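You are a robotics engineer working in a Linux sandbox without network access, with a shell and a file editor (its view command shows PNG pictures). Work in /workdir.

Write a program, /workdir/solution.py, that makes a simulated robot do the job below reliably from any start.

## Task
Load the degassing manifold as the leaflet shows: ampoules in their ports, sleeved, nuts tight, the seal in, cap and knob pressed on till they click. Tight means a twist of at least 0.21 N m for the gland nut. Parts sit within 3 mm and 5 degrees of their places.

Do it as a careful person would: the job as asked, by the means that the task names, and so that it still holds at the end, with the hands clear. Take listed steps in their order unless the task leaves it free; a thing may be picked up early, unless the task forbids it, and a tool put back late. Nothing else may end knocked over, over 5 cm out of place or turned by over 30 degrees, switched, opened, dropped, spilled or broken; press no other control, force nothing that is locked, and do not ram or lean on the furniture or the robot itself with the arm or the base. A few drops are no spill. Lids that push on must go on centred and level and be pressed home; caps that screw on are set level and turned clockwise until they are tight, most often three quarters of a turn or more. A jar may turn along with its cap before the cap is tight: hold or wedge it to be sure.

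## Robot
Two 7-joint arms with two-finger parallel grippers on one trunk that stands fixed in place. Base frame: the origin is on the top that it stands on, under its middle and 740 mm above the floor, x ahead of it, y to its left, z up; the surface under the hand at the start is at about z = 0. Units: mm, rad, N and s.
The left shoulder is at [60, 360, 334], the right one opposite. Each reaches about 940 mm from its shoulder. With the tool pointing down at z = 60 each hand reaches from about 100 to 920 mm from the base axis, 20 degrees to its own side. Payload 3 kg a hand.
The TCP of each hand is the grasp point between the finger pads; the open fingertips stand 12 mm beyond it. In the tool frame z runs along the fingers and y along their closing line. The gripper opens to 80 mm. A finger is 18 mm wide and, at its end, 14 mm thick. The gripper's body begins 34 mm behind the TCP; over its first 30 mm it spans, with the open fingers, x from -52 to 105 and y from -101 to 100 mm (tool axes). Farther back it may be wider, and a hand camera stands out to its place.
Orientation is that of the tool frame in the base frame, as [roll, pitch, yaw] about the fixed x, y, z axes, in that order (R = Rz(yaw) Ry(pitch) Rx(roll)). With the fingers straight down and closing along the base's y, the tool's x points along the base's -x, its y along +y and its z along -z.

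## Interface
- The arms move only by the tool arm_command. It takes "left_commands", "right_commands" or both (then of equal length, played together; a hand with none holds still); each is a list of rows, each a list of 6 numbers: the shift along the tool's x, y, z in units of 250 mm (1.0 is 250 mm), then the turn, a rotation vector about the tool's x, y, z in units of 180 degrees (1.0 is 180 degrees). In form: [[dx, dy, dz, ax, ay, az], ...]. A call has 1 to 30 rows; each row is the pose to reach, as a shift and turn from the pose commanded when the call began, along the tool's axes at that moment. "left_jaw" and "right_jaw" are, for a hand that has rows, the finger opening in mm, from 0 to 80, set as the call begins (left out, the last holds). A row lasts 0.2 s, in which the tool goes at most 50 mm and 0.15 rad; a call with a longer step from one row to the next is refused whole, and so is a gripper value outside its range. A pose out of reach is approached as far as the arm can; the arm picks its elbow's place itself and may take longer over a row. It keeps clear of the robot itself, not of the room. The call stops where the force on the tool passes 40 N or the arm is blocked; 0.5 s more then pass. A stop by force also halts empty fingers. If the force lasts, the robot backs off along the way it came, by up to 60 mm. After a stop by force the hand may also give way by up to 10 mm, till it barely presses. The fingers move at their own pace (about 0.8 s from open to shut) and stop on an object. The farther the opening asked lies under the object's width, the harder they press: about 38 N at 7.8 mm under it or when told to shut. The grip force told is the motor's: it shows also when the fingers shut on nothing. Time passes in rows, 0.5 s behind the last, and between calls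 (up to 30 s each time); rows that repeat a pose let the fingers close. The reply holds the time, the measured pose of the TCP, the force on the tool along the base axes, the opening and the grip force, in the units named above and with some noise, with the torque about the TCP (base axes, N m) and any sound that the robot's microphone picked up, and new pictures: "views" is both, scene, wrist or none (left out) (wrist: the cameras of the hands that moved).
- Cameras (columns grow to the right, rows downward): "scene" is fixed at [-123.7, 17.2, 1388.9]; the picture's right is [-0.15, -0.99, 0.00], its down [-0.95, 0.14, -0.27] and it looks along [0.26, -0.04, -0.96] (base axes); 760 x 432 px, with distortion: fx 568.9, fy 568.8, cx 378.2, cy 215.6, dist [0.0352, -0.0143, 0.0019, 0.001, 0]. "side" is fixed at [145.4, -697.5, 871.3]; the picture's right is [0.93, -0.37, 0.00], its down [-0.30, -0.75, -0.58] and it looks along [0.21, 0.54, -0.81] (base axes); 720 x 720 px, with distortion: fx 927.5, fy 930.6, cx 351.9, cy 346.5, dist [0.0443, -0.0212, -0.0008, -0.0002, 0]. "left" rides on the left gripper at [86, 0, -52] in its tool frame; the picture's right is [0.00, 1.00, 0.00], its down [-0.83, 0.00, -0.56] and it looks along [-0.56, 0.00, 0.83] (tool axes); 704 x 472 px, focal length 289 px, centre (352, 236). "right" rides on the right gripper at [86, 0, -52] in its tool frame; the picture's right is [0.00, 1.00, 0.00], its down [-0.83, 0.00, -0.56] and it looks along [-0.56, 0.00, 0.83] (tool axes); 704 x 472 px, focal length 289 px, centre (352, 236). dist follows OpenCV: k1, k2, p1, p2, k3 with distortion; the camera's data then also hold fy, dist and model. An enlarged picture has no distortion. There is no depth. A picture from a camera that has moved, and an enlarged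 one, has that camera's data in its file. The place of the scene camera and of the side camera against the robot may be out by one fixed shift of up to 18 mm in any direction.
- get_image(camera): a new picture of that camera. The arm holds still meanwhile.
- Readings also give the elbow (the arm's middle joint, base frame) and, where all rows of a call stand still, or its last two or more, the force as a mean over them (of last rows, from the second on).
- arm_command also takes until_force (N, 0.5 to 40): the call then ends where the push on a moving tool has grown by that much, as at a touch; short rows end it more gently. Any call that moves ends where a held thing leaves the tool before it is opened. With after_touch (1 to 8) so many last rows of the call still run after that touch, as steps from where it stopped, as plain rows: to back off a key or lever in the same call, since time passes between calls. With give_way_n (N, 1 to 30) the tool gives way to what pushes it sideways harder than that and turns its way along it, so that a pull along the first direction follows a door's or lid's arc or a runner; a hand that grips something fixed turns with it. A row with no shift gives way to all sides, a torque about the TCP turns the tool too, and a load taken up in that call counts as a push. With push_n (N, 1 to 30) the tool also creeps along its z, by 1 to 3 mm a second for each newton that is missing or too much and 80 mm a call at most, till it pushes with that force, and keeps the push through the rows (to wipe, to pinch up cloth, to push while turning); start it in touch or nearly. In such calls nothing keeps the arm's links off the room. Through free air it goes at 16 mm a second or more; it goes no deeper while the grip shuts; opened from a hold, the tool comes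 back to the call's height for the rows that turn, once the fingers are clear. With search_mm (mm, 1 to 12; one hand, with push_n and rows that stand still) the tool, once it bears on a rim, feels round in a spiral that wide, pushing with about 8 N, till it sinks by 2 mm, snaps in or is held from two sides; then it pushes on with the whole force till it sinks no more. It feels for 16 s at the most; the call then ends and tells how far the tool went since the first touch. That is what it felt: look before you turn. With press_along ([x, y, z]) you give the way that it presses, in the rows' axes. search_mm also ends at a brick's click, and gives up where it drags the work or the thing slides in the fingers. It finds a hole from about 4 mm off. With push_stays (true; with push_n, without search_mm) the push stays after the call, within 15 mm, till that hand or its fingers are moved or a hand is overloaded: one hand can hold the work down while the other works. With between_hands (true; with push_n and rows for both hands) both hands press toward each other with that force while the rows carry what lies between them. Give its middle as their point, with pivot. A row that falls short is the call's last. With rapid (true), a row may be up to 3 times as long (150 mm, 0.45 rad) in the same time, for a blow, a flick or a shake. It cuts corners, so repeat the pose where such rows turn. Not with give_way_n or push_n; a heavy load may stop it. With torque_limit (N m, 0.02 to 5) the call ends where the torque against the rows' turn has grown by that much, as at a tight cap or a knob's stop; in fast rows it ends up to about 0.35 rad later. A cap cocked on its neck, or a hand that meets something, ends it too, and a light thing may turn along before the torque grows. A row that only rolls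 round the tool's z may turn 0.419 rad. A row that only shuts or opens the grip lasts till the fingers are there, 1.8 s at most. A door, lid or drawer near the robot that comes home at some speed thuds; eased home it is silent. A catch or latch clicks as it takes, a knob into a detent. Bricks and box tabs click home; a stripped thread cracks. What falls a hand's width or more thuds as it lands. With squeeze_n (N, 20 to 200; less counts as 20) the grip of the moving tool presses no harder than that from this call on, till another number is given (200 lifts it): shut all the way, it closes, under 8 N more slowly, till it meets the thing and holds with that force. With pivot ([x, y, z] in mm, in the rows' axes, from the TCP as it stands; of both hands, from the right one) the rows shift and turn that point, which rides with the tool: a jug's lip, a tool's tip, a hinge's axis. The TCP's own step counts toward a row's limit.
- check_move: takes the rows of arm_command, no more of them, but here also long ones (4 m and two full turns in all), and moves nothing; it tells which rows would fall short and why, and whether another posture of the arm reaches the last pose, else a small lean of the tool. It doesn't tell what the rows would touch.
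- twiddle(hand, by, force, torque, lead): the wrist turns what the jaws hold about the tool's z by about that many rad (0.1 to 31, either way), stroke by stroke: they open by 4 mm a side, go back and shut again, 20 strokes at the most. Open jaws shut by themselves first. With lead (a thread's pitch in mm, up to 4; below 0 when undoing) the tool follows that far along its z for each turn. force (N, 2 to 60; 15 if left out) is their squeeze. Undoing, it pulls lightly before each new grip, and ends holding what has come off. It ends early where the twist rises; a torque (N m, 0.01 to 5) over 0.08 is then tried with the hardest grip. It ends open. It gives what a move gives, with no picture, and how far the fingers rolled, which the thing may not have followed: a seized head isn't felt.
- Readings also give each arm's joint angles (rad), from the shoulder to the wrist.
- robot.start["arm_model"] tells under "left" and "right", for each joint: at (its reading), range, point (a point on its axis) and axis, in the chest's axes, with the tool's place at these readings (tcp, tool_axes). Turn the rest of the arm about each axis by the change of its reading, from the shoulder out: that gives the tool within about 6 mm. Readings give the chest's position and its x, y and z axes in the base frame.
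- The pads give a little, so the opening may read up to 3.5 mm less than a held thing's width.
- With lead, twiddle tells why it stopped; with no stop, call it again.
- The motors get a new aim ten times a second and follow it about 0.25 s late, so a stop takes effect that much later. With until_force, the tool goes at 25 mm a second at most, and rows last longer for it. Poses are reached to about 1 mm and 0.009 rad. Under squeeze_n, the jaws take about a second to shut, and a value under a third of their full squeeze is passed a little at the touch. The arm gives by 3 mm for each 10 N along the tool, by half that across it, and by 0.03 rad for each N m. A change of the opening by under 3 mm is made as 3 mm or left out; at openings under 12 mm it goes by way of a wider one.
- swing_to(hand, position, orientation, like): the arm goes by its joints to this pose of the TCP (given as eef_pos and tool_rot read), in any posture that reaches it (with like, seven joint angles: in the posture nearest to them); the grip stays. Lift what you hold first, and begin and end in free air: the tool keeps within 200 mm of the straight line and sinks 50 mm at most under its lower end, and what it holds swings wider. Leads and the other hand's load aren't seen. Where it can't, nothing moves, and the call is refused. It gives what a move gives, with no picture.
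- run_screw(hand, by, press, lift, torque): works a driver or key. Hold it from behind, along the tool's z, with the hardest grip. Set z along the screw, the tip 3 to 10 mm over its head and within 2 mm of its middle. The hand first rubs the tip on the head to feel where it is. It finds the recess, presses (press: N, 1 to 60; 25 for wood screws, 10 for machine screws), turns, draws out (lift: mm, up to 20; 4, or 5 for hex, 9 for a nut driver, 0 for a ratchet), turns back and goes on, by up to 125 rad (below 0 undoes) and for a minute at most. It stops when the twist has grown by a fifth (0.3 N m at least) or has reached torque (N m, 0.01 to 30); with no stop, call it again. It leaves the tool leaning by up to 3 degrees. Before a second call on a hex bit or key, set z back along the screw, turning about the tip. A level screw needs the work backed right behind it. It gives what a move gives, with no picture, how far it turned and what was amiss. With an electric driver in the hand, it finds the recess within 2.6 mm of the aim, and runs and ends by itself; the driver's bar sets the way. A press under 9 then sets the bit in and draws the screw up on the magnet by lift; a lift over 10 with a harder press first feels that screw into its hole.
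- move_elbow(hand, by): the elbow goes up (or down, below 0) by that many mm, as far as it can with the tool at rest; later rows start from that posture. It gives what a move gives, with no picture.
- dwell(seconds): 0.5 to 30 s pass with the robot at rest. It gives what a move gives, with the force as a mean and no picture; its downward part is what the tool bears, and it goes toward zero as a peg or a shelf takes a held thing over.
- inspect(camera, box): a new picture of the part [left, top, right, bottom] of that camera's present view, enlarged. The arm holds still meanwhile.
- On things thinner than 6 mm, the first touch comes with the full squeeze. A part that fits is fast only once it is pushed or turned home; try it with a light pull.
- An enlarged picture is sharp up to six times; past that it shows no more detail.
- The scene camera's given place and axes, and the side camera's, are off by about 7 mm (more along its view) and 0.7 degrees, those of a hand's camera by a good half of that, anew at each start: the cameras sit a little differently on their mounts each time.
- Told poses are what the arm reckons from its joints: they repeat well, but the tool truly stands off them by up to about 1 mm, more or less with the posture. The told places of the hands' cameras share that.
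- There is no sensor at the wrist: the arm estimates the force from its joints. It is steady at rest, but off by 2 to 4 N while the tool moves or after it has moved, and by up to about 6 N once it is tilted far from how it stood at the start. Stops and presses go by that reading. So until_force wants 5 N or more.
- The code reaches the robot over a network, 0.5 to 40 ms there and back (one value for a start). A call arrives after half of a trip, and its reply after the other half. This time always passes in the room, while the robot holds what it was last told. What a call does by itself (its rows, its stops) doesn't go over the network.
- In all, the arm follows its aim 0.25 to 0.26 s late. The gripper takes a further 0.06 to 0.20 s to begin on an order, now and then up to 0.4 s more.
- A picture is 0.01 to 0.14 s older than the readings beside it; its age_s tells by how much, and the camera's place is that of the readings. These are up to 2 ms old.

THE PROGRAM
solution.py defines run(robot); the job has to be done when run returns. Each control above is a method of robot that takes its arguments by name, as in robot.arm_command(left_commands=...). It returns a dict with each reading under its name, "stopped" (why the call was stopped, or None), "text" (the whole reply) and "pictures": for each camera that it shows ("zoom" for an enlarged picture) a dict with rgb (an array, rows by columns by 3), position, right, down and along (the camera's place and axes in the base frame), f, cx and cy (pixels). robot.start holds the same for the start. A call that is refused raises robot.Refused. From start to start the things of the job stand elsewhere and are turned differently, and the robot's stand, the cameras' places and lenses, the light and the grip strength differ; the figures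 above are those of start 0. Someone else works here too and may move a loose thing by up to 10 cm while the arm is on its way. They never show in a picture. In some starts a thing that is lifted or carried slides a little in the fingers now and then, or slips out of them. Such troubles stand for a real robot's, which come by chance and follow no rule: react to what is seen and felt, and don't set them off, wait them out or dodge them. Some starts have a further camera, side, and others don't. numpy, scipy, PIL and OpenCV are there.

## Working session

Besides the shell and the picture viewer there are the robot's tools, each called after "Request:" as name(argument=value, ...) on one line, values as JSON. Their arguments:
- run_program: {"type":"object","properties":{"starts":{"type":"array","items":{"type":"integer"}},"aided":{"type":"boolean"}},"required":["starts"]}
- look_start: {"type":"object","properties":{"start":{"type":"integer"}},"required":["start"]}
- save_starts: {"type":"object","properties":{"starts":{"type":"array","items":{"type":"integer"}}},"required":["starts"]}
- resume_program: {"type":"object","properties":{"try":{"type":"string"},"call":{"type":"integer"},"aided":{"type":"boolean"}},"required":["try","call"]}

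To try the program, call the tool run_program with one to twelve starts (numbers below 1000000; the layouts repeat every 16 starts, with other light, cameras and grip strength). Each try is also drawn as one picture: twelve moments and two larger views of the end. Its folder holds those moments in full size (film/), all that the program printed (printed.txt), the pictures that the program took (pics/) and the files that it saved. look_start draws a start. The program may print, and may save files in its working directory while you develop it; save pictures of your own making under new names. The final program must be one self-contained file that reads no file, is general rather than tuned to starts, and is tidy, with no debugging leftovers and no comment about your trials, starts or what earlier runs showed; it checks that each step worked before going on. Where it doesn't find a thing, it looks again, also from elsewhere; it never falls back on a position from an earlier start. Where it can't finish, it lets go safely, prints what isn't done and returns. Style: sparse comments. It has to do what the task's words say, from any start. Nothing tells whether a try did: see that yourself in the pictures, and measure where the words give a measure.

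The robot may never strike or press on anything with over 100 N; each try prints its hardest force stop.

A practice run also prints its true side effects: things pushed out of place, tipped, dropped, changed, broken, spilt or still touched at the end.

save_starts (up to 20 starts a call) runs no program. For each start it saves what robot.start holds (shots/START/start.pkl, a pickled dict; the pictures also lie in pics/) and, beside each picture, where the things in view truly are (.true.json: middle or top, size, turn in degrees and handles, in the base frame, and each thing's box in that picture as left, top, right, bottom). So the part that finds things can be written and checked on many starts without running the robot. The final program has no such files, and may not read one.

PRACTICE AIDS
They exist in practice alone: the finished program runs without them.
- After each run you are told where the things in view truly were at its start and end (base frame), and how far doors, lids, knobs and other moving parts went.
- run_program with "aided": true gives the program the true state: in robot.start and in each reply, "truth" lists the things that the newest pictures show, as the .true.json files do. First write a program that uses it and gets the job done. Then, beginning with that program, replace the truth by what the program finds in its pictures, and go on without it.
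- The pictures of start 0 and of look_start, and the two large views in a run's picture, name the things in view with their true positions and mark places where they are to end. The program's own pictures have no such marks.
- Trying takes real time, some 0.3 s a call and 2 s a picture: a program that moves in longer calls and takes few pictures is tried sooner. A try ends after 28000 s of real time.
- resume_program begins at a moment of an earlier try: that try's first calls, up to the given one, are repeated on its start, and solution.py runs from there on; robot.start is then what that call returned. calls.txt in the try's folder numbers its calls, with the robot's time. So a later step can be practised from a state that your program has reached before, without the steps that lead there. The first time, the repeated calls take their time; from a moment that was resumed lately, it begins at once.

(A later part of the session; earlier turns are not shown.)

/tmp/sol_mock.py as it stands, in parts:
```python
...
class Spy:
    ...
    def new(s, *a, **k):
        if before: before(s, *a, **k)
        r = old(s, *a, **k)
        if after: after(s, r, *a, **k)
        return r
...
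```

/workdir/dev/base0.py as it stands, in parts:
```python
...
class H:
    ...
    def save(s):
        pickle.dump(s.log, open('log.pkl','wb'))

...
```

Request:
run_program(starts=[500,501,502,503,504,505,506,507,508,509,510,511])

```text
start 500: the program ran to its end; ended at 733 s after 541 calls; force stops 1, the hardest at 40 N; side effects: none; picture: runs/060_start500/film.png
truly, at the start (base frame, mm): green banded ampoule middle [456.0, -21.0, 32.0], turned -90.0 degrees; seal sleeve middle [205.0, -4.0, 6.0], turned -144.0 degrees; red banded ampoule middle [456.0, 63.0, 32.0], turned -90.0 degrees; seal sleeve middle [449.0, 374.0, 6.0], turned -94.0 degrees; yellow banded ampoule middle [456.0, -63.0, 32.0], turned -90.0 degrees; seal sleeve middle [370.0, 381.0, 6.0], turned -37.0 degrees; blue banded ampoule middle [456.0, 21.0, 32.0], turned -90.0 degrees; seal sleeve middle [256.0, 311.0, 6.0], turned 21.0 degrees; port seal middle [289.0, 387.0, 6.0], turned 9.0 degrees; gland nut middle [421.0, -278.0, 12.0], turned 176.0 degrees; gland nut middle [496.0, -90.0, 12.0], turned 94.0 degrees; gland nut middle [284.0, -298.0, 12.0], turned -179.0 degrees; gland nut middle [303.0, -429.0, 12.0], turned -165.0 degrees; port cap middle [150.0, 85.0, 10.0], turned 163.0 degrees; vent knob middle [213.0, -303.0, 9.0], turned 145.0 degrees; manifold leaflet middle [630.0, 0.0, 133.0], turned -90.0 degrees
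truly, at the end (base frame, mm): green banded ampoule middle [336.0, 94.0, 70.0], turned -75.0 degrees; seal sleeve middle [335.0, -30.0, 60.0], turned -145.0 degrees; red banded ampoule middle [336.0, 32.0, 70.0], turned -75.0 degrees; seal sleeve middle [335.0, -92.0, 60.0], turned -155.0 degrees; yellow banded ampoule middle [335.0, -30.0, 70.0], turned -89.0 degrees; seal sleeve middle [335.0, 32.0, 60.0], turned -83.0 degrees; blue banded ampoule middle [335.0, -92.0, 70.0], turned -105.0 degrees; seal sleeve middle [335.0, 94.0, 60.0], turned -10.0 degrees; port seal middle [336.0, 156.0, 60.0], turned -21.0 degrees; gland nut middle [335.0, 32.0, 58.0], turned 132.0 degrees; gland nut middle [335.0, -92.0, 58.0], turned 34.0 degrees; gland nut middle [335.0, 94.0, 58.0], turned -129.0 degrees; gland nut middle [335.0, -30.0, 58.0], turned 112.0 degrees; port cap middle [336.0, 156.0, 59.0], turned 118.0 degrees; vent knob middle [334.0, -154.0, 63.0], turned -125.0 degrees

start 501: the program ran to its end; ended at 701 s after 520 calls; force stops 0; side effects: none; picture: runs/060_start501/film.png
truly, at the start (base frame, mm): green banded ampoule middle [456.0, 129.0, 32.0], turned -90.0 degrees; seal sleeve middle [168.0, 158.0, 6.0], turned 159.0 degrees; red banded ampoule middle [456.0, 213.0, 32.0], turned -90.0 degrees; seal sleeve middle [429.0, 483.0, 6.0], turned 5.0 degrees; yellow banded ampoule middle [456.0, 87.0, 32.0], turned -90.0 degrees; seal sleeve middle [238.0, 261.0, 6.0], turned 138.0 degrees; blue banded ampoule middle [456.0, 171.0, 32.0], turned -90.0 degrees; seal sleeve middle [483.0, 321.0, 6.0], turned 20.0 degrees; port seal middle [216.0, 481.0, 6.0], turned -79.0 degrees; gland nut middle [466.0, -8.0, 12.0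], turned 133.0 degrees; gland nut middle [310.0, -139.0, 12.0], turned -97.0 degrees; gland nut middle [410.0, -173.0, 12.0], turned 136.0 degrees; gland nut middle [209.0, -150.0, 12.0], turned 176.0 degrees; port cap middle [431.0, 372.0, 10.0], turned 78.0 degrees; vent knob middle [501.0, -100.0, 9.0], turned 72.0 degrees; manifold leaflet middle [630.0, 150.0, 133.0], turned -90.0 degrees
truly, at the end (base frame, mm): green banded ampoule middle [336.0, 243.0, 70.0], turned -75.0 degrees; seal sleeve middle [335.0, 181.0, 60.0], turned 158.0 degrees; red banded ampoule middle [336.0, 181.0, 70.0], turned -90.0 degrees; seal sleeve middle [335.0, 57.0, 60.0], turned -89.0 degrees; yellow banded ampoule middle [335.0, 119.0, 70.0], turned -75.0 degrees; seal sleeve middle [336.0, 243.0, 60.0], turned 123.0 degrees; blue banded ampoule middle [335.0, 57.0, 70.0], turned -90.0 degrees; seal sleeve middle [335.0, 119.0, 60.0], turned 4.0 degrees; port seal middle [336.0, 305.0, 60.0], turned -152.0 degrees; gland nut middle [336.0, 243.0, 58.0], turned -171.0 degrees; gland nut middle [335.0, 119.0, 58.0], turned -66.0 degrees; gland nut middle [335.0, 181.0, 58.0], turned -177.0 degrees; gland nut middle [335.0, 57.0, 58.0], turned -180.0 degrees; port cap middle [336.0, 305.0, 59.0], turned -4.0 degrees; vent knob middle [335.0, -5.0, 63.0], turned 116.0 degrees

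start 502: the program ran to its end; ended at 721 s after 538 calls; force stops 1, the hardest at 40 N; side effects: none; picture: runs/060_start502/film.png
truly, at the start (base frame, mm): green banded ampoule middle [456.0, -121.0, 32.0], turned -90.0 degrees; seal sleeve middle [490.0, -86.0, 6.0], turned 106.0 degrees; red banded ampoule middle [456.0, -37.0, 32.0], turned -90.0 degrees; seal sleeve middle [270.0, 261.0, 6.0], turned -17.0 degrees; yellow banded ampoule middle [456.0, -163.0, 32.0], turned -90.0 degrees; seal sleeve middle [495.0, -7.0, 6.0], turned 60.0 degrees; blue banded ampoule middle [456.0, -79.0, 32.0], turned -90.0 degrees; seal sleeve middle [195.0, -53.0, 6.0], turned 100.0 degrees; port seal middle [468.0, 73.0, 6.0], turned -46.0 degrees; gland nut middle [241.0, -114.0, 12.0], turned 65.0 degrees; gland nut middle [482.0, -324.0, 12.0], turned -4.0 degrees; gland nut middle [421.0, -200.0, 12.0], turned -90.0 degrees; gland nut middle [181.0, -231.0, 12.0], turned -79.0 degrees; port cap middle [463.0, 293.0, 10.0], turned 83.0 degrees; vent knob middle [219.0, -419.0, 9.0], turned 125.0 degrees; manifold leaflet middle [630.0, -112.0, 133.0], turned -90.0 degrees
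truly, at the end (base frame, mm): green banded ampoule middle [335.0, -6.0, 70.0], turned -121.0 degrees; seal sleeve middle [334.0, -192.0, 60.0], turned 61.0 degrees; red banded ampoule middle [335.0, -68.0, 70.0], turned -105.0 degrees; seal sleeve middle [336.0, -5.0, 60.0], turned -33.0 degrees; yellow banded ampoule middle [335.0, -130.0, 70.0], turned -90.0 degrees; seal sleeve middle [335.0, -129.0, 60.0], turned -71.0 degrees; blue banded ampoule middle [334.0, -192.0, 70.0], turned -105.0 degrees; seal sleeve middle [335.0, -68.0, 60.0], turned 99.0 degrees; port seal middle [336.0, 57.0, 60.0], turned -61.0 degrees; gland nut middle [334.0, -130.0, 58.0], turned 35.0 degrees; gland nut middle [334.0, -192.0, 58.0], turned -25.0 degrees; gland nut middle [335.0, -68.0, 58.0], turned -83.0 degrees; gland nut middle [335.0, -6.0, 58.0], turned -87.0 degrees; port cap middle [336.0, 56.0, 59.0], turned 82.0 degrees; vent knob middle [333.0, -254.0, 63.0], turned 65.0 degrees

start 503: the program ran to its end; ended at 849 s after 605 calls; force stops 0; side effects: none; picture: runs/060_start503/film.png
truly, at the start (base frame, mm): green banded ampoule middle [456.0, -221.0, 32.0], turned -90.0 degrees; seal sleeve middle [474.0, 115.0, 6.0], turned 21.0 degrees; red banded ampoule middle [456.0, -137.0, 32.0], turned -90.0 degrees; seal sleeve middle [177.0, 104.0, 6.0], turned 142.0 degrees; yellow banded ampoule middle [456.0, -263.0, 32.0], turned -90.0 degrees; seal sleeve middle [549.0, 48.0, 6.0], turned 2.0 degrees; blue banded ampoule middle [456.0, -179.0, 32.0], turned -90.0 degrees; seal sleeve middle [137.0, -134.0, 6.0], turned -122.0 degrees; port seal middle [364.0, 100.0, 6.0], turned 20.0 degrees; gland nut middle [453.0, -361.0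, 12.0], turned 151.0 degrees; gland nut middle [154.0, -484.0, 12.0], turned 31.0 degrees; gland nut middle [309.0, -475.0, 12.0], turned -77.0 degrees; gland nut middle [208.0, -254.0, 12.0], turned 103.0 degrees; port cap middle [203.0, -79.0, 10.0], turned 162.0 degrees; vent knob middle [287.0, -540.0, 9.0], turned -168.0 degrees; manifold leaflet middle [626.0, -253.0, 133.0], turned -90.0 degrees
truly, at the end (base frame, mm): green banded ampoule middle [337.0, -107.0, 70.0], turned -105.0 degrees; seal sleeve middle [336.0, -170.0, 60.0], turned -25.0 degrees; red banded ampoule middle [336.0, -169.0, 70.0], turned -105.0 degrees; seal sleeve middle [336.0, -292.0, 60.0], turned 66.0 degrees; yellow banded ampoule middle [336.0, -231.0, 70.0], turned -105.0 degrees; seal sleeve middle [337.0, -107.0, 60.0], turned -60.0 degrees; blue banded ampoule middle [336.0, -293.0, 70.0], turned -105.0 degrees; seal sleeve middle [336.0, -231.0, 60.0], turned -108.0 degrees; port seal middle [336.0, -45.0, 60.0], turned -11.0 degrees; gland nut middle [336.0, -231.0, 58.0], turned 158.0 degrees; gland nut middle [336.0, -293.0, 58.0], turned -11.0 degrees; gland nut middle [336.0, -169.0, 58.0], turned -30.0 degrees; gland nut middle [336.0, -107.0, 58.0], turned 101.0 degrees; port cap middle [336.0, -45.0, 59.0], turned 162.0 degrees; vent knob middle [336.0, -355.0, 63.0], turned -11.0 degrees

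start 504: the program ran to its end; ended at 731 s after 524 calls; force stops 0; side effects: none; picture: runs/060_start504/film.png
truly, at the start (base frame, mm): green banded ampoule middle [456.0, -21.0, 32.0], turned -90.0 degrees; seal sleeve middle [421.0, 92.0, 6.0], turned -155.0 degrees; red banded ampoule middle [456.0, 63.0, 32.0], turned -90.0 degrees; seal sleeve middle [154.0, 239.0, 6.0], turned 47.0 degrees; yellow banded ampoule middle [456.0, -63.0, 32.0], turned -90.0 degrees; seal sleeve middle [330.0, 325.0, 6.0], turned 149.0 degrees; blue banded ampoule middle [456.0, 21.0, 32.0], turned -90.0 degrees; seal sleeve middle [286.0, 387.0, 6.0], turned -23.0 degrees; port seal middle [171.0, 377.0, 6.0], turned -176.0 degrees; gland nut middle [492.0, -220.0, 12.0], turned -156.0 degrees; gland nut middle [181.0, -134.0, 12.0], turned -88.0 degrees; gland nut middle [168.0, -38.0, 12.0], turned -65.0 degrees; gland nut middle [307.0, -343.0, 12.0], turned 178.0 degrees; port cap middle [210.0, 93.0, 10.0], turned -147.0 degrees; vent knob middle [459.0, -300.0, 9.0], turned 172.0 degrees; manifold leaflet middle [613.0, 84.0, 133.0], turned -94.0 degrees
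truly, at the end (base frame, mm): green banded ampoule middle [336.0, 93.0, 70.0], turned -60.0 degrees; seal sleeve middle [336.0, -31.0, 60.0], turned 160.0 degrees; red banded ampoule middle [336.0, 31.0, 70.0], turned -60.0 degrees; seal sleeve middle [336.0, 31.0, 60.0], turned 77.0 degrees; yellow banded ampoule middle [336.0, -31.0, 70.0], turned -61.0 degrees; seal sleeve middle [336.0, 93.0, 60.0], turned 134.0 degrees; blue banded ampoule middle [336.0, -93.0, 70.0], turned -120.0 degrees; seal sleeve middle [336.0, -93.0, 60.0], turned -114.0 degrees; port seal middle [336.0, 155.0, 60.0], turned -19.0 degrees; gland nut middle [336.0, 93.0, 58.0], turned -112.0 degrees; gland nut middle [336.0, -31.0, 58.0], turned -86.0 degrees; gland nut middle [335.0, -93.0, 58.0], turned -47.0 degrees; gland nut middle [336.0, 31.0, 58.0], turned 150.0 degrees; port cap middle [336.0, 155.0, 59.0], turned -149.0 degrees; vent knob middle [335.0, -155.0, 63.0], turned 172.0 degrees

start 505: the program ran to its end; ended at 836 s after 609 calls; force stops 0; side effects: none; picture: runs/060_start505/film.png
truly, at the start (base frame, mm): green banded ampoule middle [406.0, 229.0, 32.0], turned -90.0 degrees; seal sleeve middle [403.0, 409.0, 6.0], turned 139.0 degrees; red banded ampoule middle [406.0, 313.0, 32.0], turned -90.0 degrees; seal sleeve middle [392.0, 503.0, 6.0], turned 101.0 degrees; yellow banded ampoule middle [406.0, 187.0, 32.0], turned -90.0 degrees; seal sleeve middle [274.0, 518.0, 6.0], turned -146.0 degrees; blue banded ampoule middle [406.0, 271.0, 32.0], turned -90.0 degrees; seal sleeve middle [471.0, 558.0, 6.0], turned 30.0 degrees; port seal middle [259.0, 596.0, 6.0], turned 83.0 degrees; gland nut middle [242.0, -36.0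, 12.0], turned 6.0 degrees; gland nut middle [327.0, -118.0, 12.0], turned 29.0 degrees; gland nut middle [393.0, -20.0, 12.0], turned -163.0 degrees; gland nut middle [149.0, -7.0, 12.0], turned -12.0 degrees; port cap middle [111.0, 246.0, 10.0], turned -121.0 degrees; vent knob middle [418.0, 101.0, 9.0], turned 46.0 degrees; manifold leaflet middle [571.0, 230.0, 133.0], turned -93.0 degrees
truly, at the end (base frame, mm): green banded ampoule middle [286.0, 342.0, 70.0], turned -75.0 degrees; seal sleeve middle [286.0, 218.0, 60.0], turned 86.0 degrees; red banded ampoule middle [286.0, 280.0, 70.0], turned -75.0 degrees; seal sleeve middle [286.0, 156.0, 60.0], turned 48.0 degrees; yellow banded ampoule middle [286.0, 218.0, 70.0], turned -90.0 degrees; seal sleeve middle [285.0, 342.0, 60.0], turned 130.0 degrees; blue banded ampoule middle [286.0, 156.0, 70.0], turned -90.0 degrees; seal sleeve middle [286.0, 281.0, 60.0], turned 14.0 degrees; port seal middle [286.0, 404.0, 60.0], turned -74.0 degrees; gland nut middle [286.0, 280.0, 58.0], turned 21.0 degrees; gland nut middle [285.0, 156.0, 58.0], turned 56.0 degrees; gland nut middle [286.0, 342.0, 58.0], turned -134.0 degrees; gland nut middle [285.0, 218.0, 58.0], turned -25.0 degrees; port cap middle [286.0, 404.0, 59.0], turned 97.0 degrees; vent knob middle [285.0, 94.0, 63.0], turned 121.0 degrees

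start 506: the program ran to its end; ended at 1031 s after 724 calls; force stops 1, the hardest at 40 N; side effects: none; picture: runs/060_start506/film.png
truly, at the start (base frame, mm): green banded ampoule middle [356.0, 179.0, 32.0], turned -90.0 degrees; seal sleeve middle [97.0, 222.0, 6.0], turned 103.0 degrees; red banded ampoule middle [356.0, 263.0, 32.0], turned -90.0 degrees; seal sleeve middle [357.0, 529.0, 6.0], turned 45.0 degrees; yellow banded ampoule middle [356.0, 137.0, 32.0], turned -90.0 degrees; seal sleeve middle [410.0, 415.0, 6.0], turned -24.0 degrees; blue banded ampoule middle [356.0, 221.0, 32.0], turned -90.0 degrees; seal sleeve middle [129.0, 264.0, 6.0], turned -39.0 degrees; gland nut middle [33.0, -153.0, 12.0], turned -130.0 degrees; gland nut middle [346.0, -84.0, 12.0], turned -67.0 degrees; gland nut middle [186.0, -193.0, 12.0], turned -111.0 degrees; gland nut middle [233.0, -100.0, 12.0], turned 61.0 degrees; port cap middle [419.0, 561.0, 10.0], turned -22.0 degrees; vent knob middle [127.0, 139.0, 9.0], turned -38.0 degrees; manifold leaflet middle [517.0, 115.0, 133.0], turned -94.0 degrees; ring binder middle [491.0, 800.0, 159.0], turned -90.0 degrees
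truly, at the end (base frame, mm): green banded ampoule middle [236.0, 292.0, 70.0], turned -90.0 degrees; seal sleeve middle [236.0, 292.0, 60.0], turned -137.0 degrees; red banded ampoule middle [236.0, 230.0, 70.0], turned -90.0 degrees; seal sleeve middle [235.0, 167.0, 60.0], turned 0.0 degrees; yellow banded ampoule middle [236.0, 168.0, 70.0], turned -90.0 degrees; seal sleeve middle [235.0, 106.0, 60.0], turned -25.0 degrees; blue banded ampoule middle [235.0, 106.0, 70.0], turned -105.0 degrees; seal sleeve middle [236.0, 230.0, 60.0], turned -37.0 degrees; gland nut middle [236.0, 292.0, 58.0], turned 142.0 degrees; gland nut middle [236.0, 230.0, 58.0], turned -14.0 degrees; gland nut middle [235.0, 168.0, 58.0], turned -23.0 degrees; gland nut middle [235.0, 106.0, 58.0], turned 44.0 degrees; port cap middle [236.0, 354.0, 59.0], turned 54.0 degrees; vent knob middle [234.0, 44.0, 63.0], turned -53.0 degrees

start 507: the program ran to its end; ended at 643 s after 498 calls; force stops 2, the hardest at 40 N; side effects: none; picture: runs/060_start507/film.png
truly, at the start (base frame, mm): green banded ampoule middle [456.0, -21.0, 32.0], turned -90.0 degrees; seal sleeve middle [149.0, 163.0, 6.0], turned 148.0 degrees; red banded ampoule middle [456.0, 63.0, 32.0], turned -90.0 degrees; seal sleeve middle [250.0, 151.0, 6.0], turned -32.0 degrees; yellow banded ampoule middle [456.0, -63.0, 32.0], turned -90.0 degrees; seal sleeve middle [434.0, 186.0, 6.0], turned 126.0 degrees; blue banded ampoule middle [456.0, 21.0, 32.0], turned -90.0 degrees; seal sleeve middle [290.0, 283.0, 6.0], turned -124.0 degrees; port seal middle [228.0, 68.0, 6.0], turned 76.0 degrees; gland nut middle [322.0, -251.0, 12.0], turned -166.0 degrees; gland nut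 middle [231.0, -146.0, 12.0], turned -58.0 degrees; gland nut middle [218.0, -227.0, 12.0], turned 111.0 degrees; gland nut middle [425.0, -233.0, 12.0], turned -148.0 degrees; port cap middle [426.0, 370.0, 10.0], turned -168.0 degrees; vent knob middle [397.0, -420.0, 9.0], turned 133.0 degrees; manifold leaflet middle [603.0, -20.0, 133.0], turned -96.0 degrees
truly, at the end (base frame, mm): green banded ampoule middle [336.0, 94.0, 70.0], turned -60.0 degrees; seal sleeve middle [336.0, -29.0, 60.0], turned 146.0 degrees; red banded ampoule middle [335.0, 32.0, 70.0], turned -61.0 degrees; seal sleeve middle [335.0, -92.0, 60.0], turned -63.0 degrees; yellow banded ampoule middle [335.0, -29.0, 70.0], turned -60.0 degrees; seal sleeve middle [336.0, 32.0, 60.0], turned 110.0 degrees; blue banded ampoule middle [335.0, -92.0, 70.0], turned -120.0 degrees; seal sleeve middle [336.0, 94.0, 60.0], turned -140.0 degrees; port seal middle [336.0, 156.0, 60.0], turned 90.0 degrees; gland nut middle [335.0, 32.0, 58.0], turned -169.0 degrees; gland nut middle [335.0, -92.0, 58.0], turned -90.0 degrees; gland nut middle [335.0, -30.0, 58.0], turned 89.0 degrees; gland nut middle [336.0, 94.0, 58.0], turned -178.0 degrees; port cap middle [336.0, 156.0, 59.0], turned -169.0 degrees; vent knob middle [334.0, -154.0, 63.0], turned -152.0 degrees

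start 508: the program ran to its end; ended at 771 s after 563 calls; force stops 0; side effects: none; picture: runs/060_start508/film.png
truly, at the start (base frame, mm): green banded ampoule middle [456.0, 179.0, 32.0], turned -90.0 degrees; seal sleeve middle [150.0, 242.0, 6.0], turned -133.0 degrees; red banded ampoule middle [456.0, 263.0, 32.0], turned -90.0 degrees; seal sleeve middle [300.0, 540.0, 6.0], turned -31.0 degrees; yellow banded ampoule middle [456.0, 137.0, 32.0], turned -90.0 degrees; seal sleeve middle [177.0, 307.0, 6.0], turned -56.0 degrees; blue banded ampoule middle [456.0, 221.0, 32.0], turned -90.0 degrees; seal sleeve middle [415.0, 493.0, 6.0], turned -49.0 degrees; port seal middle [449.0, 335.0, 6.0], turned 9.0 degrees; gland nut middle [195.0, -224.0, 12.0], turned 154.0 degrees; gland nut middle [466.0, -66.0, 12.0], turned -5.0 degrees; gland nut middle [147.0, 17.0, 12.0], turned -73.0 degrees; gland nut middle [365.0, -53.0, 12.0], turned 113.0 degrees; port cap middle [240.0, 489.0, 10.0], turned -25.0 degrees; vent knob middle [147.0, 132.0, 9.0], turned -9.0 degrees; manifold leaflet middle [605.0, 146.0, 133.0], turned -88.0 degrees
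truly, at the end (base frame, mm): green banded ampoule middle [336.0, 293.0, 70.0], turned -90.0 degrees; seal sleeve middle [336.0, 293.0, 60.0], turned -103.0 degrees; red banded ampoule middle [336.0, 230.0, 70.0], turned -60.0 degrees; seal sleeve middle [336.0, 168.0, 60.0], turned -84.0 degrees; yellow banded ampoule middle [336.0, 169.0, 70.0], turned -75.0 degrees; seal sleeve middle [336.0, 231.0, 60.0], turned 35.0 degrees; blue banded ampoule middle [335.0, 107.0, 70.0], turned -45.0 degrees; seal sleeve middle [335.0, 107.0, 60.0], turned -109.0 degrees; port seal middle [337.0, 355.0, 60.0], turned -6.0 degrees; gland nut middle [335.0, 106.0, 58.0], turned 170.0 degrees; gland nut middle [336.0, 292.0, 58.0], turned 56.0 degrees; gland nut middle [336.0, 168.0, 58.0], turned -93.0 degrees; gland nut middle [336.0, 230.0, 58.0], turned 147.0 degrees; port cap middle [336.0, 354.0, 59.0], turned 177.0 degrees; vent knob middle [335.0, 44.0, 63.0], turned -24.0 degrees

start 509: the program ran to its end; ended at 659 s after 497 calls; force stops 1, the hardest at 40 N; side effects: none; picture: runs/060_start509/film.png
truly, at the start (base frame, mm): green banded ampoule middle [456.0, -21.0, 32.0], turned -90.0 degrees; seal sleeve middle [419.0, 129.0, 6.0], turned -91.0 degrees; red banded ampoule middle [456.0, 63.0, 32.0], turned -90.0 degrees; seal sleeve middle [135.0, 162.0, 6.0], turned -90.0 degrees; yellow banded ampoule middle [456.0, -63.0, 32.0], turned -90.0 degrees; seal sleeve middle [202.0, 149.0, 6.0], turned 40.0 degrees; blue banded ampoule middle [456.0, 21.0, 32.0], turned -90.0 degrees; seal sleeve middle [315.0, 252.0, 6.0], turned -175.0 degrees; port seal middle [474.0, 353.0, 6.0], turned -28.0 degrees; gland nut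 middle [363.0, -268.0, 12.0], turned 135.0 degrees; gland nut middle [173.0, -91.0, 12.0], turned 75.0 degrees; gland nut middle [444.0, -207.0, 12.0], turned 177.0 degrees; gland nut middle [143.0, -176.0, 12.0], turned 41.0 degrees; port cap middle [177.0, -21.0, 10.0], turned 81.0 degrees; vent knob middle [222.0, -176.0, 9.0], turned 48.0 degrees; manifold leaflet middle [618.0, 72.0, 133.0], turned -93.0 degrees
truly, at the end (base frame, mm): green banded ampoule middle [336.0, 94.0, 70.0], turned -60.0 degrees; seal sleeve middle [336.0, 32.0, 60.0], turned -121.0 degrees; red banded ampoule middle [335.0, 32.0, 70.0], turned -59.0 degrees; seal sleeve middle [335.0, -92.0, 60.0], turned -106.0 degrees; yellow banded ampoule middle [335.0, -30.0, 70.0], turned -75.0 degrees; seal sleeve middle [335.0, -31.0, 60.0], turned 39.0 degrees; blue banded ampoule middle [335.0, -92.0, 70.0], turned -121.0 degrees; seal sleeve middle [336.0, 93.0, 60.0], turned 154.0 degrees; port seal middle [336.0, 156.0, 60.0], turned -72.0 degrees; gland nut middle [335.0, 32.0, 58.0], turned 81.0 degrees; gland nut middle [335.0, -92.0, 58.0], turned 92.0 degrees; gland nut middle [336.0, 94.0, 58.0], turned 176.0 degrees; gland nut middle [335.0, -30.0, 58.0], turned 40.0 degrees; port cap middle [336.0, 156.0, 59.0], turned 23.0 degrees; vent knob middle [335.0, -154.0, 63.0], turned 63.0 degrees

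start 510: the program ran to its end; ended at 852 s after 600 calls; force stops 1, the hardest at 40 N; side effects: none; picture: runs/060_start510/film.png
truly, at the start (base frame, mm): green banded ampoule middle [456.0, -221.0, 32.0], turned -90.0 degrees; seal sleeve middle [399.0, 171.0, 6.0], turned 142.0 degrees; red banded ampoule middle [456.0, -137.0, 32.0], turned -90.0 degrees; seal sleeve middle [227.0, 79.0, 6.0], turned -150.0 degrees; yellow banded ampoule middle [456.0, -263.0, 32.0], turned -90.0 degrees; seal sleeve middle [423.0, -141.0, 6.0], turned 85.0 degrees; blue banded ampoule middle [456.0, -179.0, 32.0], turned -90.0 degrees; seal sleeve middle [499.0, 83.0, 6.0], turned 108.0 degrees; port seal middle [457.0, 36.0, 6.0], turned 146.0 degrees; gland nut middle [231.0, -605.0, 12.0], turned 131.0 degrees; gland nut middle [209.0, -302.0, 12.0], turned -171.0 degrees; gland nut middle [483.0, -376.0, 12.0], turned -23.0 degrees; gland nut middle [254.0, -463.0, 12.0], turned 17.0 degrees; port cap middle [156.0, -24.0, 10.0], turned 44.0 degrees; vent knob middle [390.0, -536.0, 9.0], turned -2.0 degrees; manifold leaflet middle [630.0, -200.0, 133.0], turned -90.0 degrees
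truly, at the end (base frame, mm): green banded ampoule middle [336.0, -107.0, 70.0], turned -61.0 degrees; seal sleeve middle [336.0, -232.0, 60.0], turned 52.0 degrees; red banded ampoule middle [336.0, -169.0, 70.0], turned -105.0 degrees; seal sleeve middle [335.0, -293.0, 60.0], turned -165.0 degrees; yellow banded ampoule middle [336.0, -232.0, 70.0], turned -90.0 degrees; seal sleeve middle [336.0, -169.0, 60.0], turned 40.0 degrees; blue banded ampoule middle [335.0, -293.0, 70.0], turned -105.0 degrees; seal sleeve middle [336.0, -107.0, 60.0], turned 62.0 degrees; port seal middle [336.0, -45.0, 60.0], turned 116.0 degrees; gland nut middle [336.0, -231.0, 58.0], turned 124.0 degrees; gland nut middle [336.0, -107.0, 58.0], turned 131.0 degrees; gland nut middle [335.0, -293.0, 58.0], turned 58.0 degrees; gland nut middle [336.0, -169.0, 58.0], turned -10.0 degrees; port cap middle [336.0, -45.0, 59.0], turned 59.0 degrees; vent knob middle [335.0, -355.0, 63.0], turned -31.0 degrees

start 511: the program ran to its end; ended at 706 s after 540 calls; force stops 1, the hardest at 40 N; side effects: none; picture: runs/060_start511/film.png
truly, at the start (base frame, mm): green banded ampoule middle [456.0, 79.0, 32.0], turned -90.0 degrees; seal sleeve middle [411.0, 373.0, 6.0], turned 176.0 degrees; red banded ampoule middle [456.0, 163.0, 32.0], turned -90.0 degrees; seal sleeve middle [425.0, 214.0, 6.0], turned 152.0 degrees; yellow banded ampoule middle [456.0, 37.0, 32.0], turned -90.0 degrees; seal sleeve middle [343.0, 512.0, 6.0], turned -5.0 degrees; blue banded ampoule middle [456.0, 121.0, 32.0], turned -90.0 degrees; seal sleeve middle [262.0, 416.0, 6.0], turned -145.0 degrees; port seal middle [469.0, 392.0, 6.0], turned 161.0 degrees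; gland nut middle [366.0, -180.0, 12.0], turned 95.0 degrees; gland nut middle [213.0, -5.0, 12.0], turned -29.0 degrees; gland nut middle [432.0, -92.0, 12.0], turned 3.0 degrees; gland nut middle [288.0, -251.0, 12.0], turned 137.0 degrees; port cap middle [188.0, 118.0, 10.0], turned -132.0 degrees; vent knob middle [528.0, -225.0, 9.0], turned 166.0 degrees; manifold leaflet middle [624.0, 99.0, 133.0], turned -90.0 degrees
truly, at the end (base frame, mm): green banded ampoule middle [336.0, 193.0, 70.0], turned -60.0 degrees; seal sleeve middle [336.0, 69.0, 60.0], turned 133.0 degrees; red banded ampoule middle [336.0, 131.0, 70.0], turned -60.0 degrees; seal sleeve middle [336.0, 193.0, 60.0], turned 137.0 degrees; yellow banded ampoule middle [335.0, 69.0, 70.0], turned -61.0 degrees; seal sleeve middle [336.0, 7.0, 60.0], turned -110.0 degrees; blue banded ampoule middle [335.0, 8.0, 70.0], turned -60.0 degrees; seal sleeve middle [336.0, 131.0, 60.0], turned -100.0 degrees; port seal middle [336.0, 256.0, 60.0], turned -163.0 degrees; gland nut middle [335.0, 7.0, 58.0], turned 54.0 degrees; gland nut middle [336.0, 131.0, 58.0], turned -43.0 degrees; gland nut middle [336.0, 193.0, 58.0], turned 51.0 degrees; gland nut middle [335.0, 69.0, 58.0], turned 98.0 degrees; port cap middle [336.0, 255.0, 59.0], turned -149.0 degrees; vent knob middle [335.0, -55.0, 63.0], turned 136.0 degrees
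```

```bash
cd /workdir && cp solution.py /tmp/solution_060.py && for s in 500 501 502 503 504 505 506 507 508 509 510 511; do echo "== $s"; cat runs/060_start$s/printed.txt | head -20; done; ls runs/060_start506 runs/060_start506/film; ls runs/060_start506/pics | wc -l
```

```text
== 500
== 501
== 502
== 503
== 504
== 505
== 506
== 507
== 508
== 509
== 510
== 511
runs/060_start506:
calls.txt
film
film.png
pics
printed.txt
solution.py

runs/060_start506/film:
00_0s.png
01_35s.png
02_75s.png
03_120s.png
04_180s.png
05_263s.png
06_325s.png
07_450s.png
08_616s.png
09_760s.png
10_890s.png
11_1031s.png
166
```

View /workdir/runs/060_start506/film.png

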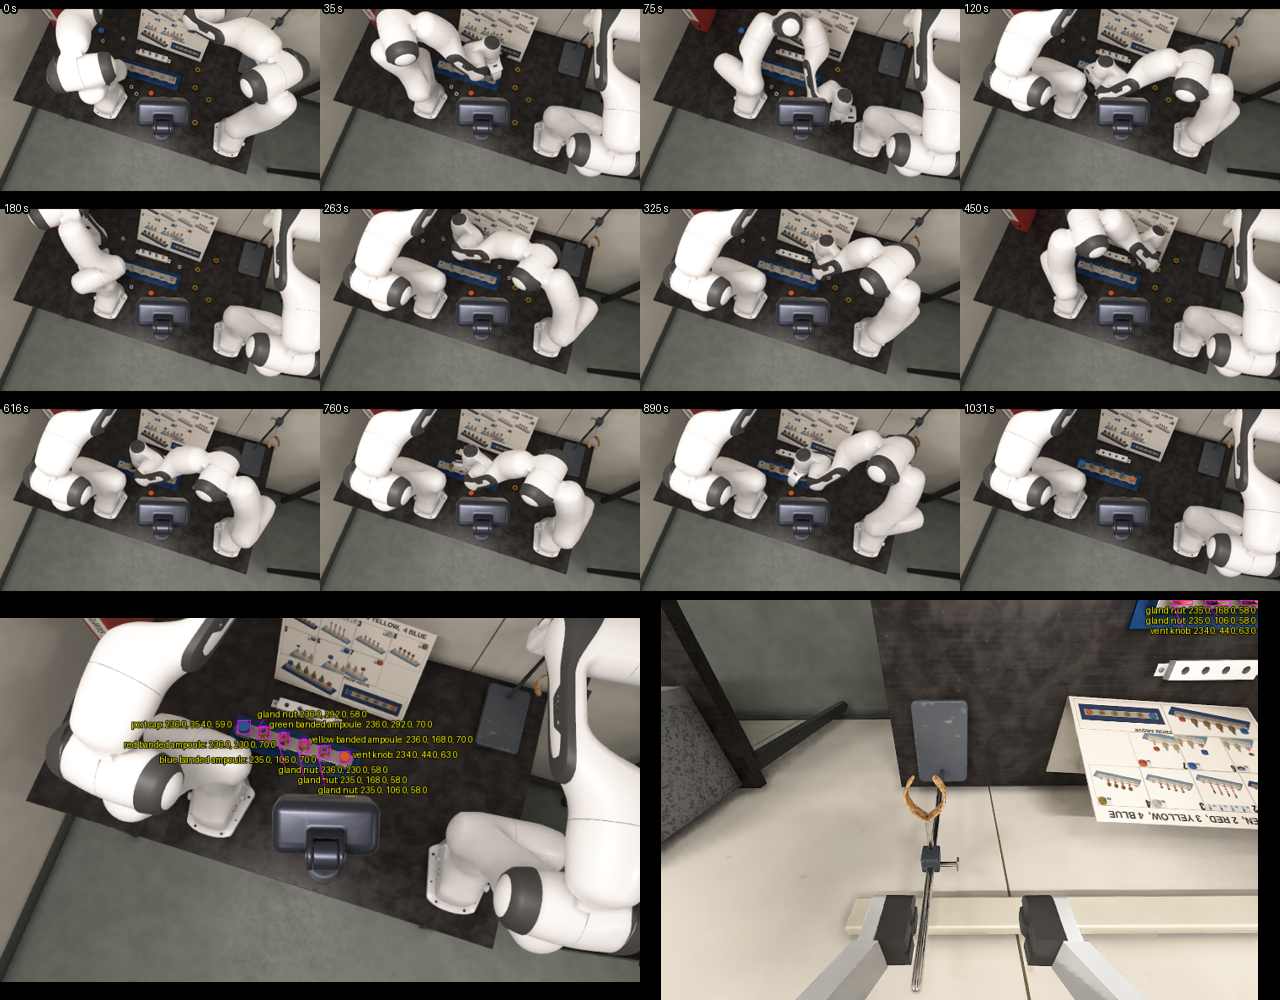

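```bash
cd /workdir && ls runs/060_start506/pics | grep png | tail -30; tail -90 runs/060_start506/calls.txt | cut -c1-110 | grep -n -i "image\|inspect\|views" | head -40
```

```text
348_right.png
358_zoom.png
365_zoom.png
369_right.png
379_zoom.png
461_zoom.png
465_right.png
474_zoom.png
532_zoom.png
538_left.png
546_left.png
555_right.png
564_zoom.png
621_zoom.png
625_left.png
633_left.png
642_right.png
652_zoom.png
700_zoom.png
703_right.png
712_zoom.png
719_zoom.png
724_left.png
734_left.png
742_right.png
752_zoom.png
759_zoom.png
763_right.png
772_zoom.png
778_zoom.png
13:641 916.6 s inspect
16:644 919.9 s get_image
25:653 933.6 s inspect
31:659 940.5 s inspect
36:664 952.0 s get_image
46:674 967.2 s get_image
54:682 981.5 s get_image
63:691 994.4 s inspect
70:698 1003.5 s inspect
74:702 1009.2 s get_image
83:711 1020.2 s inspect
89:717 1028.6 s inspect
```

```bash
cd /workdir && python3 - <<'E'
from PIL import Image, ImageDraw
import glob
names="719_zoom 724_left 734_left 742_right 752_zoom 759_zoom 763_right 772_zoom 778_zoom 700_zoom 703_right 712_zoom".split()
names=sorted(names)
W,H=420,300
o=Image.new("RGB",(W*4,H*3))
for i,n in enumerate(names):
    im=Image.open(f"runs/060_start506/pics/{n}.png").convert("RGB"); im.thumbnail((W,H))
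    ImageDraw.Draw(im).text((4,4),n,fill=(255,255,0))
    o.paste(im,((i%4)*W,(i//4)*H))
o.save("tmp/o.png")
E
```

```text
(no output)
```

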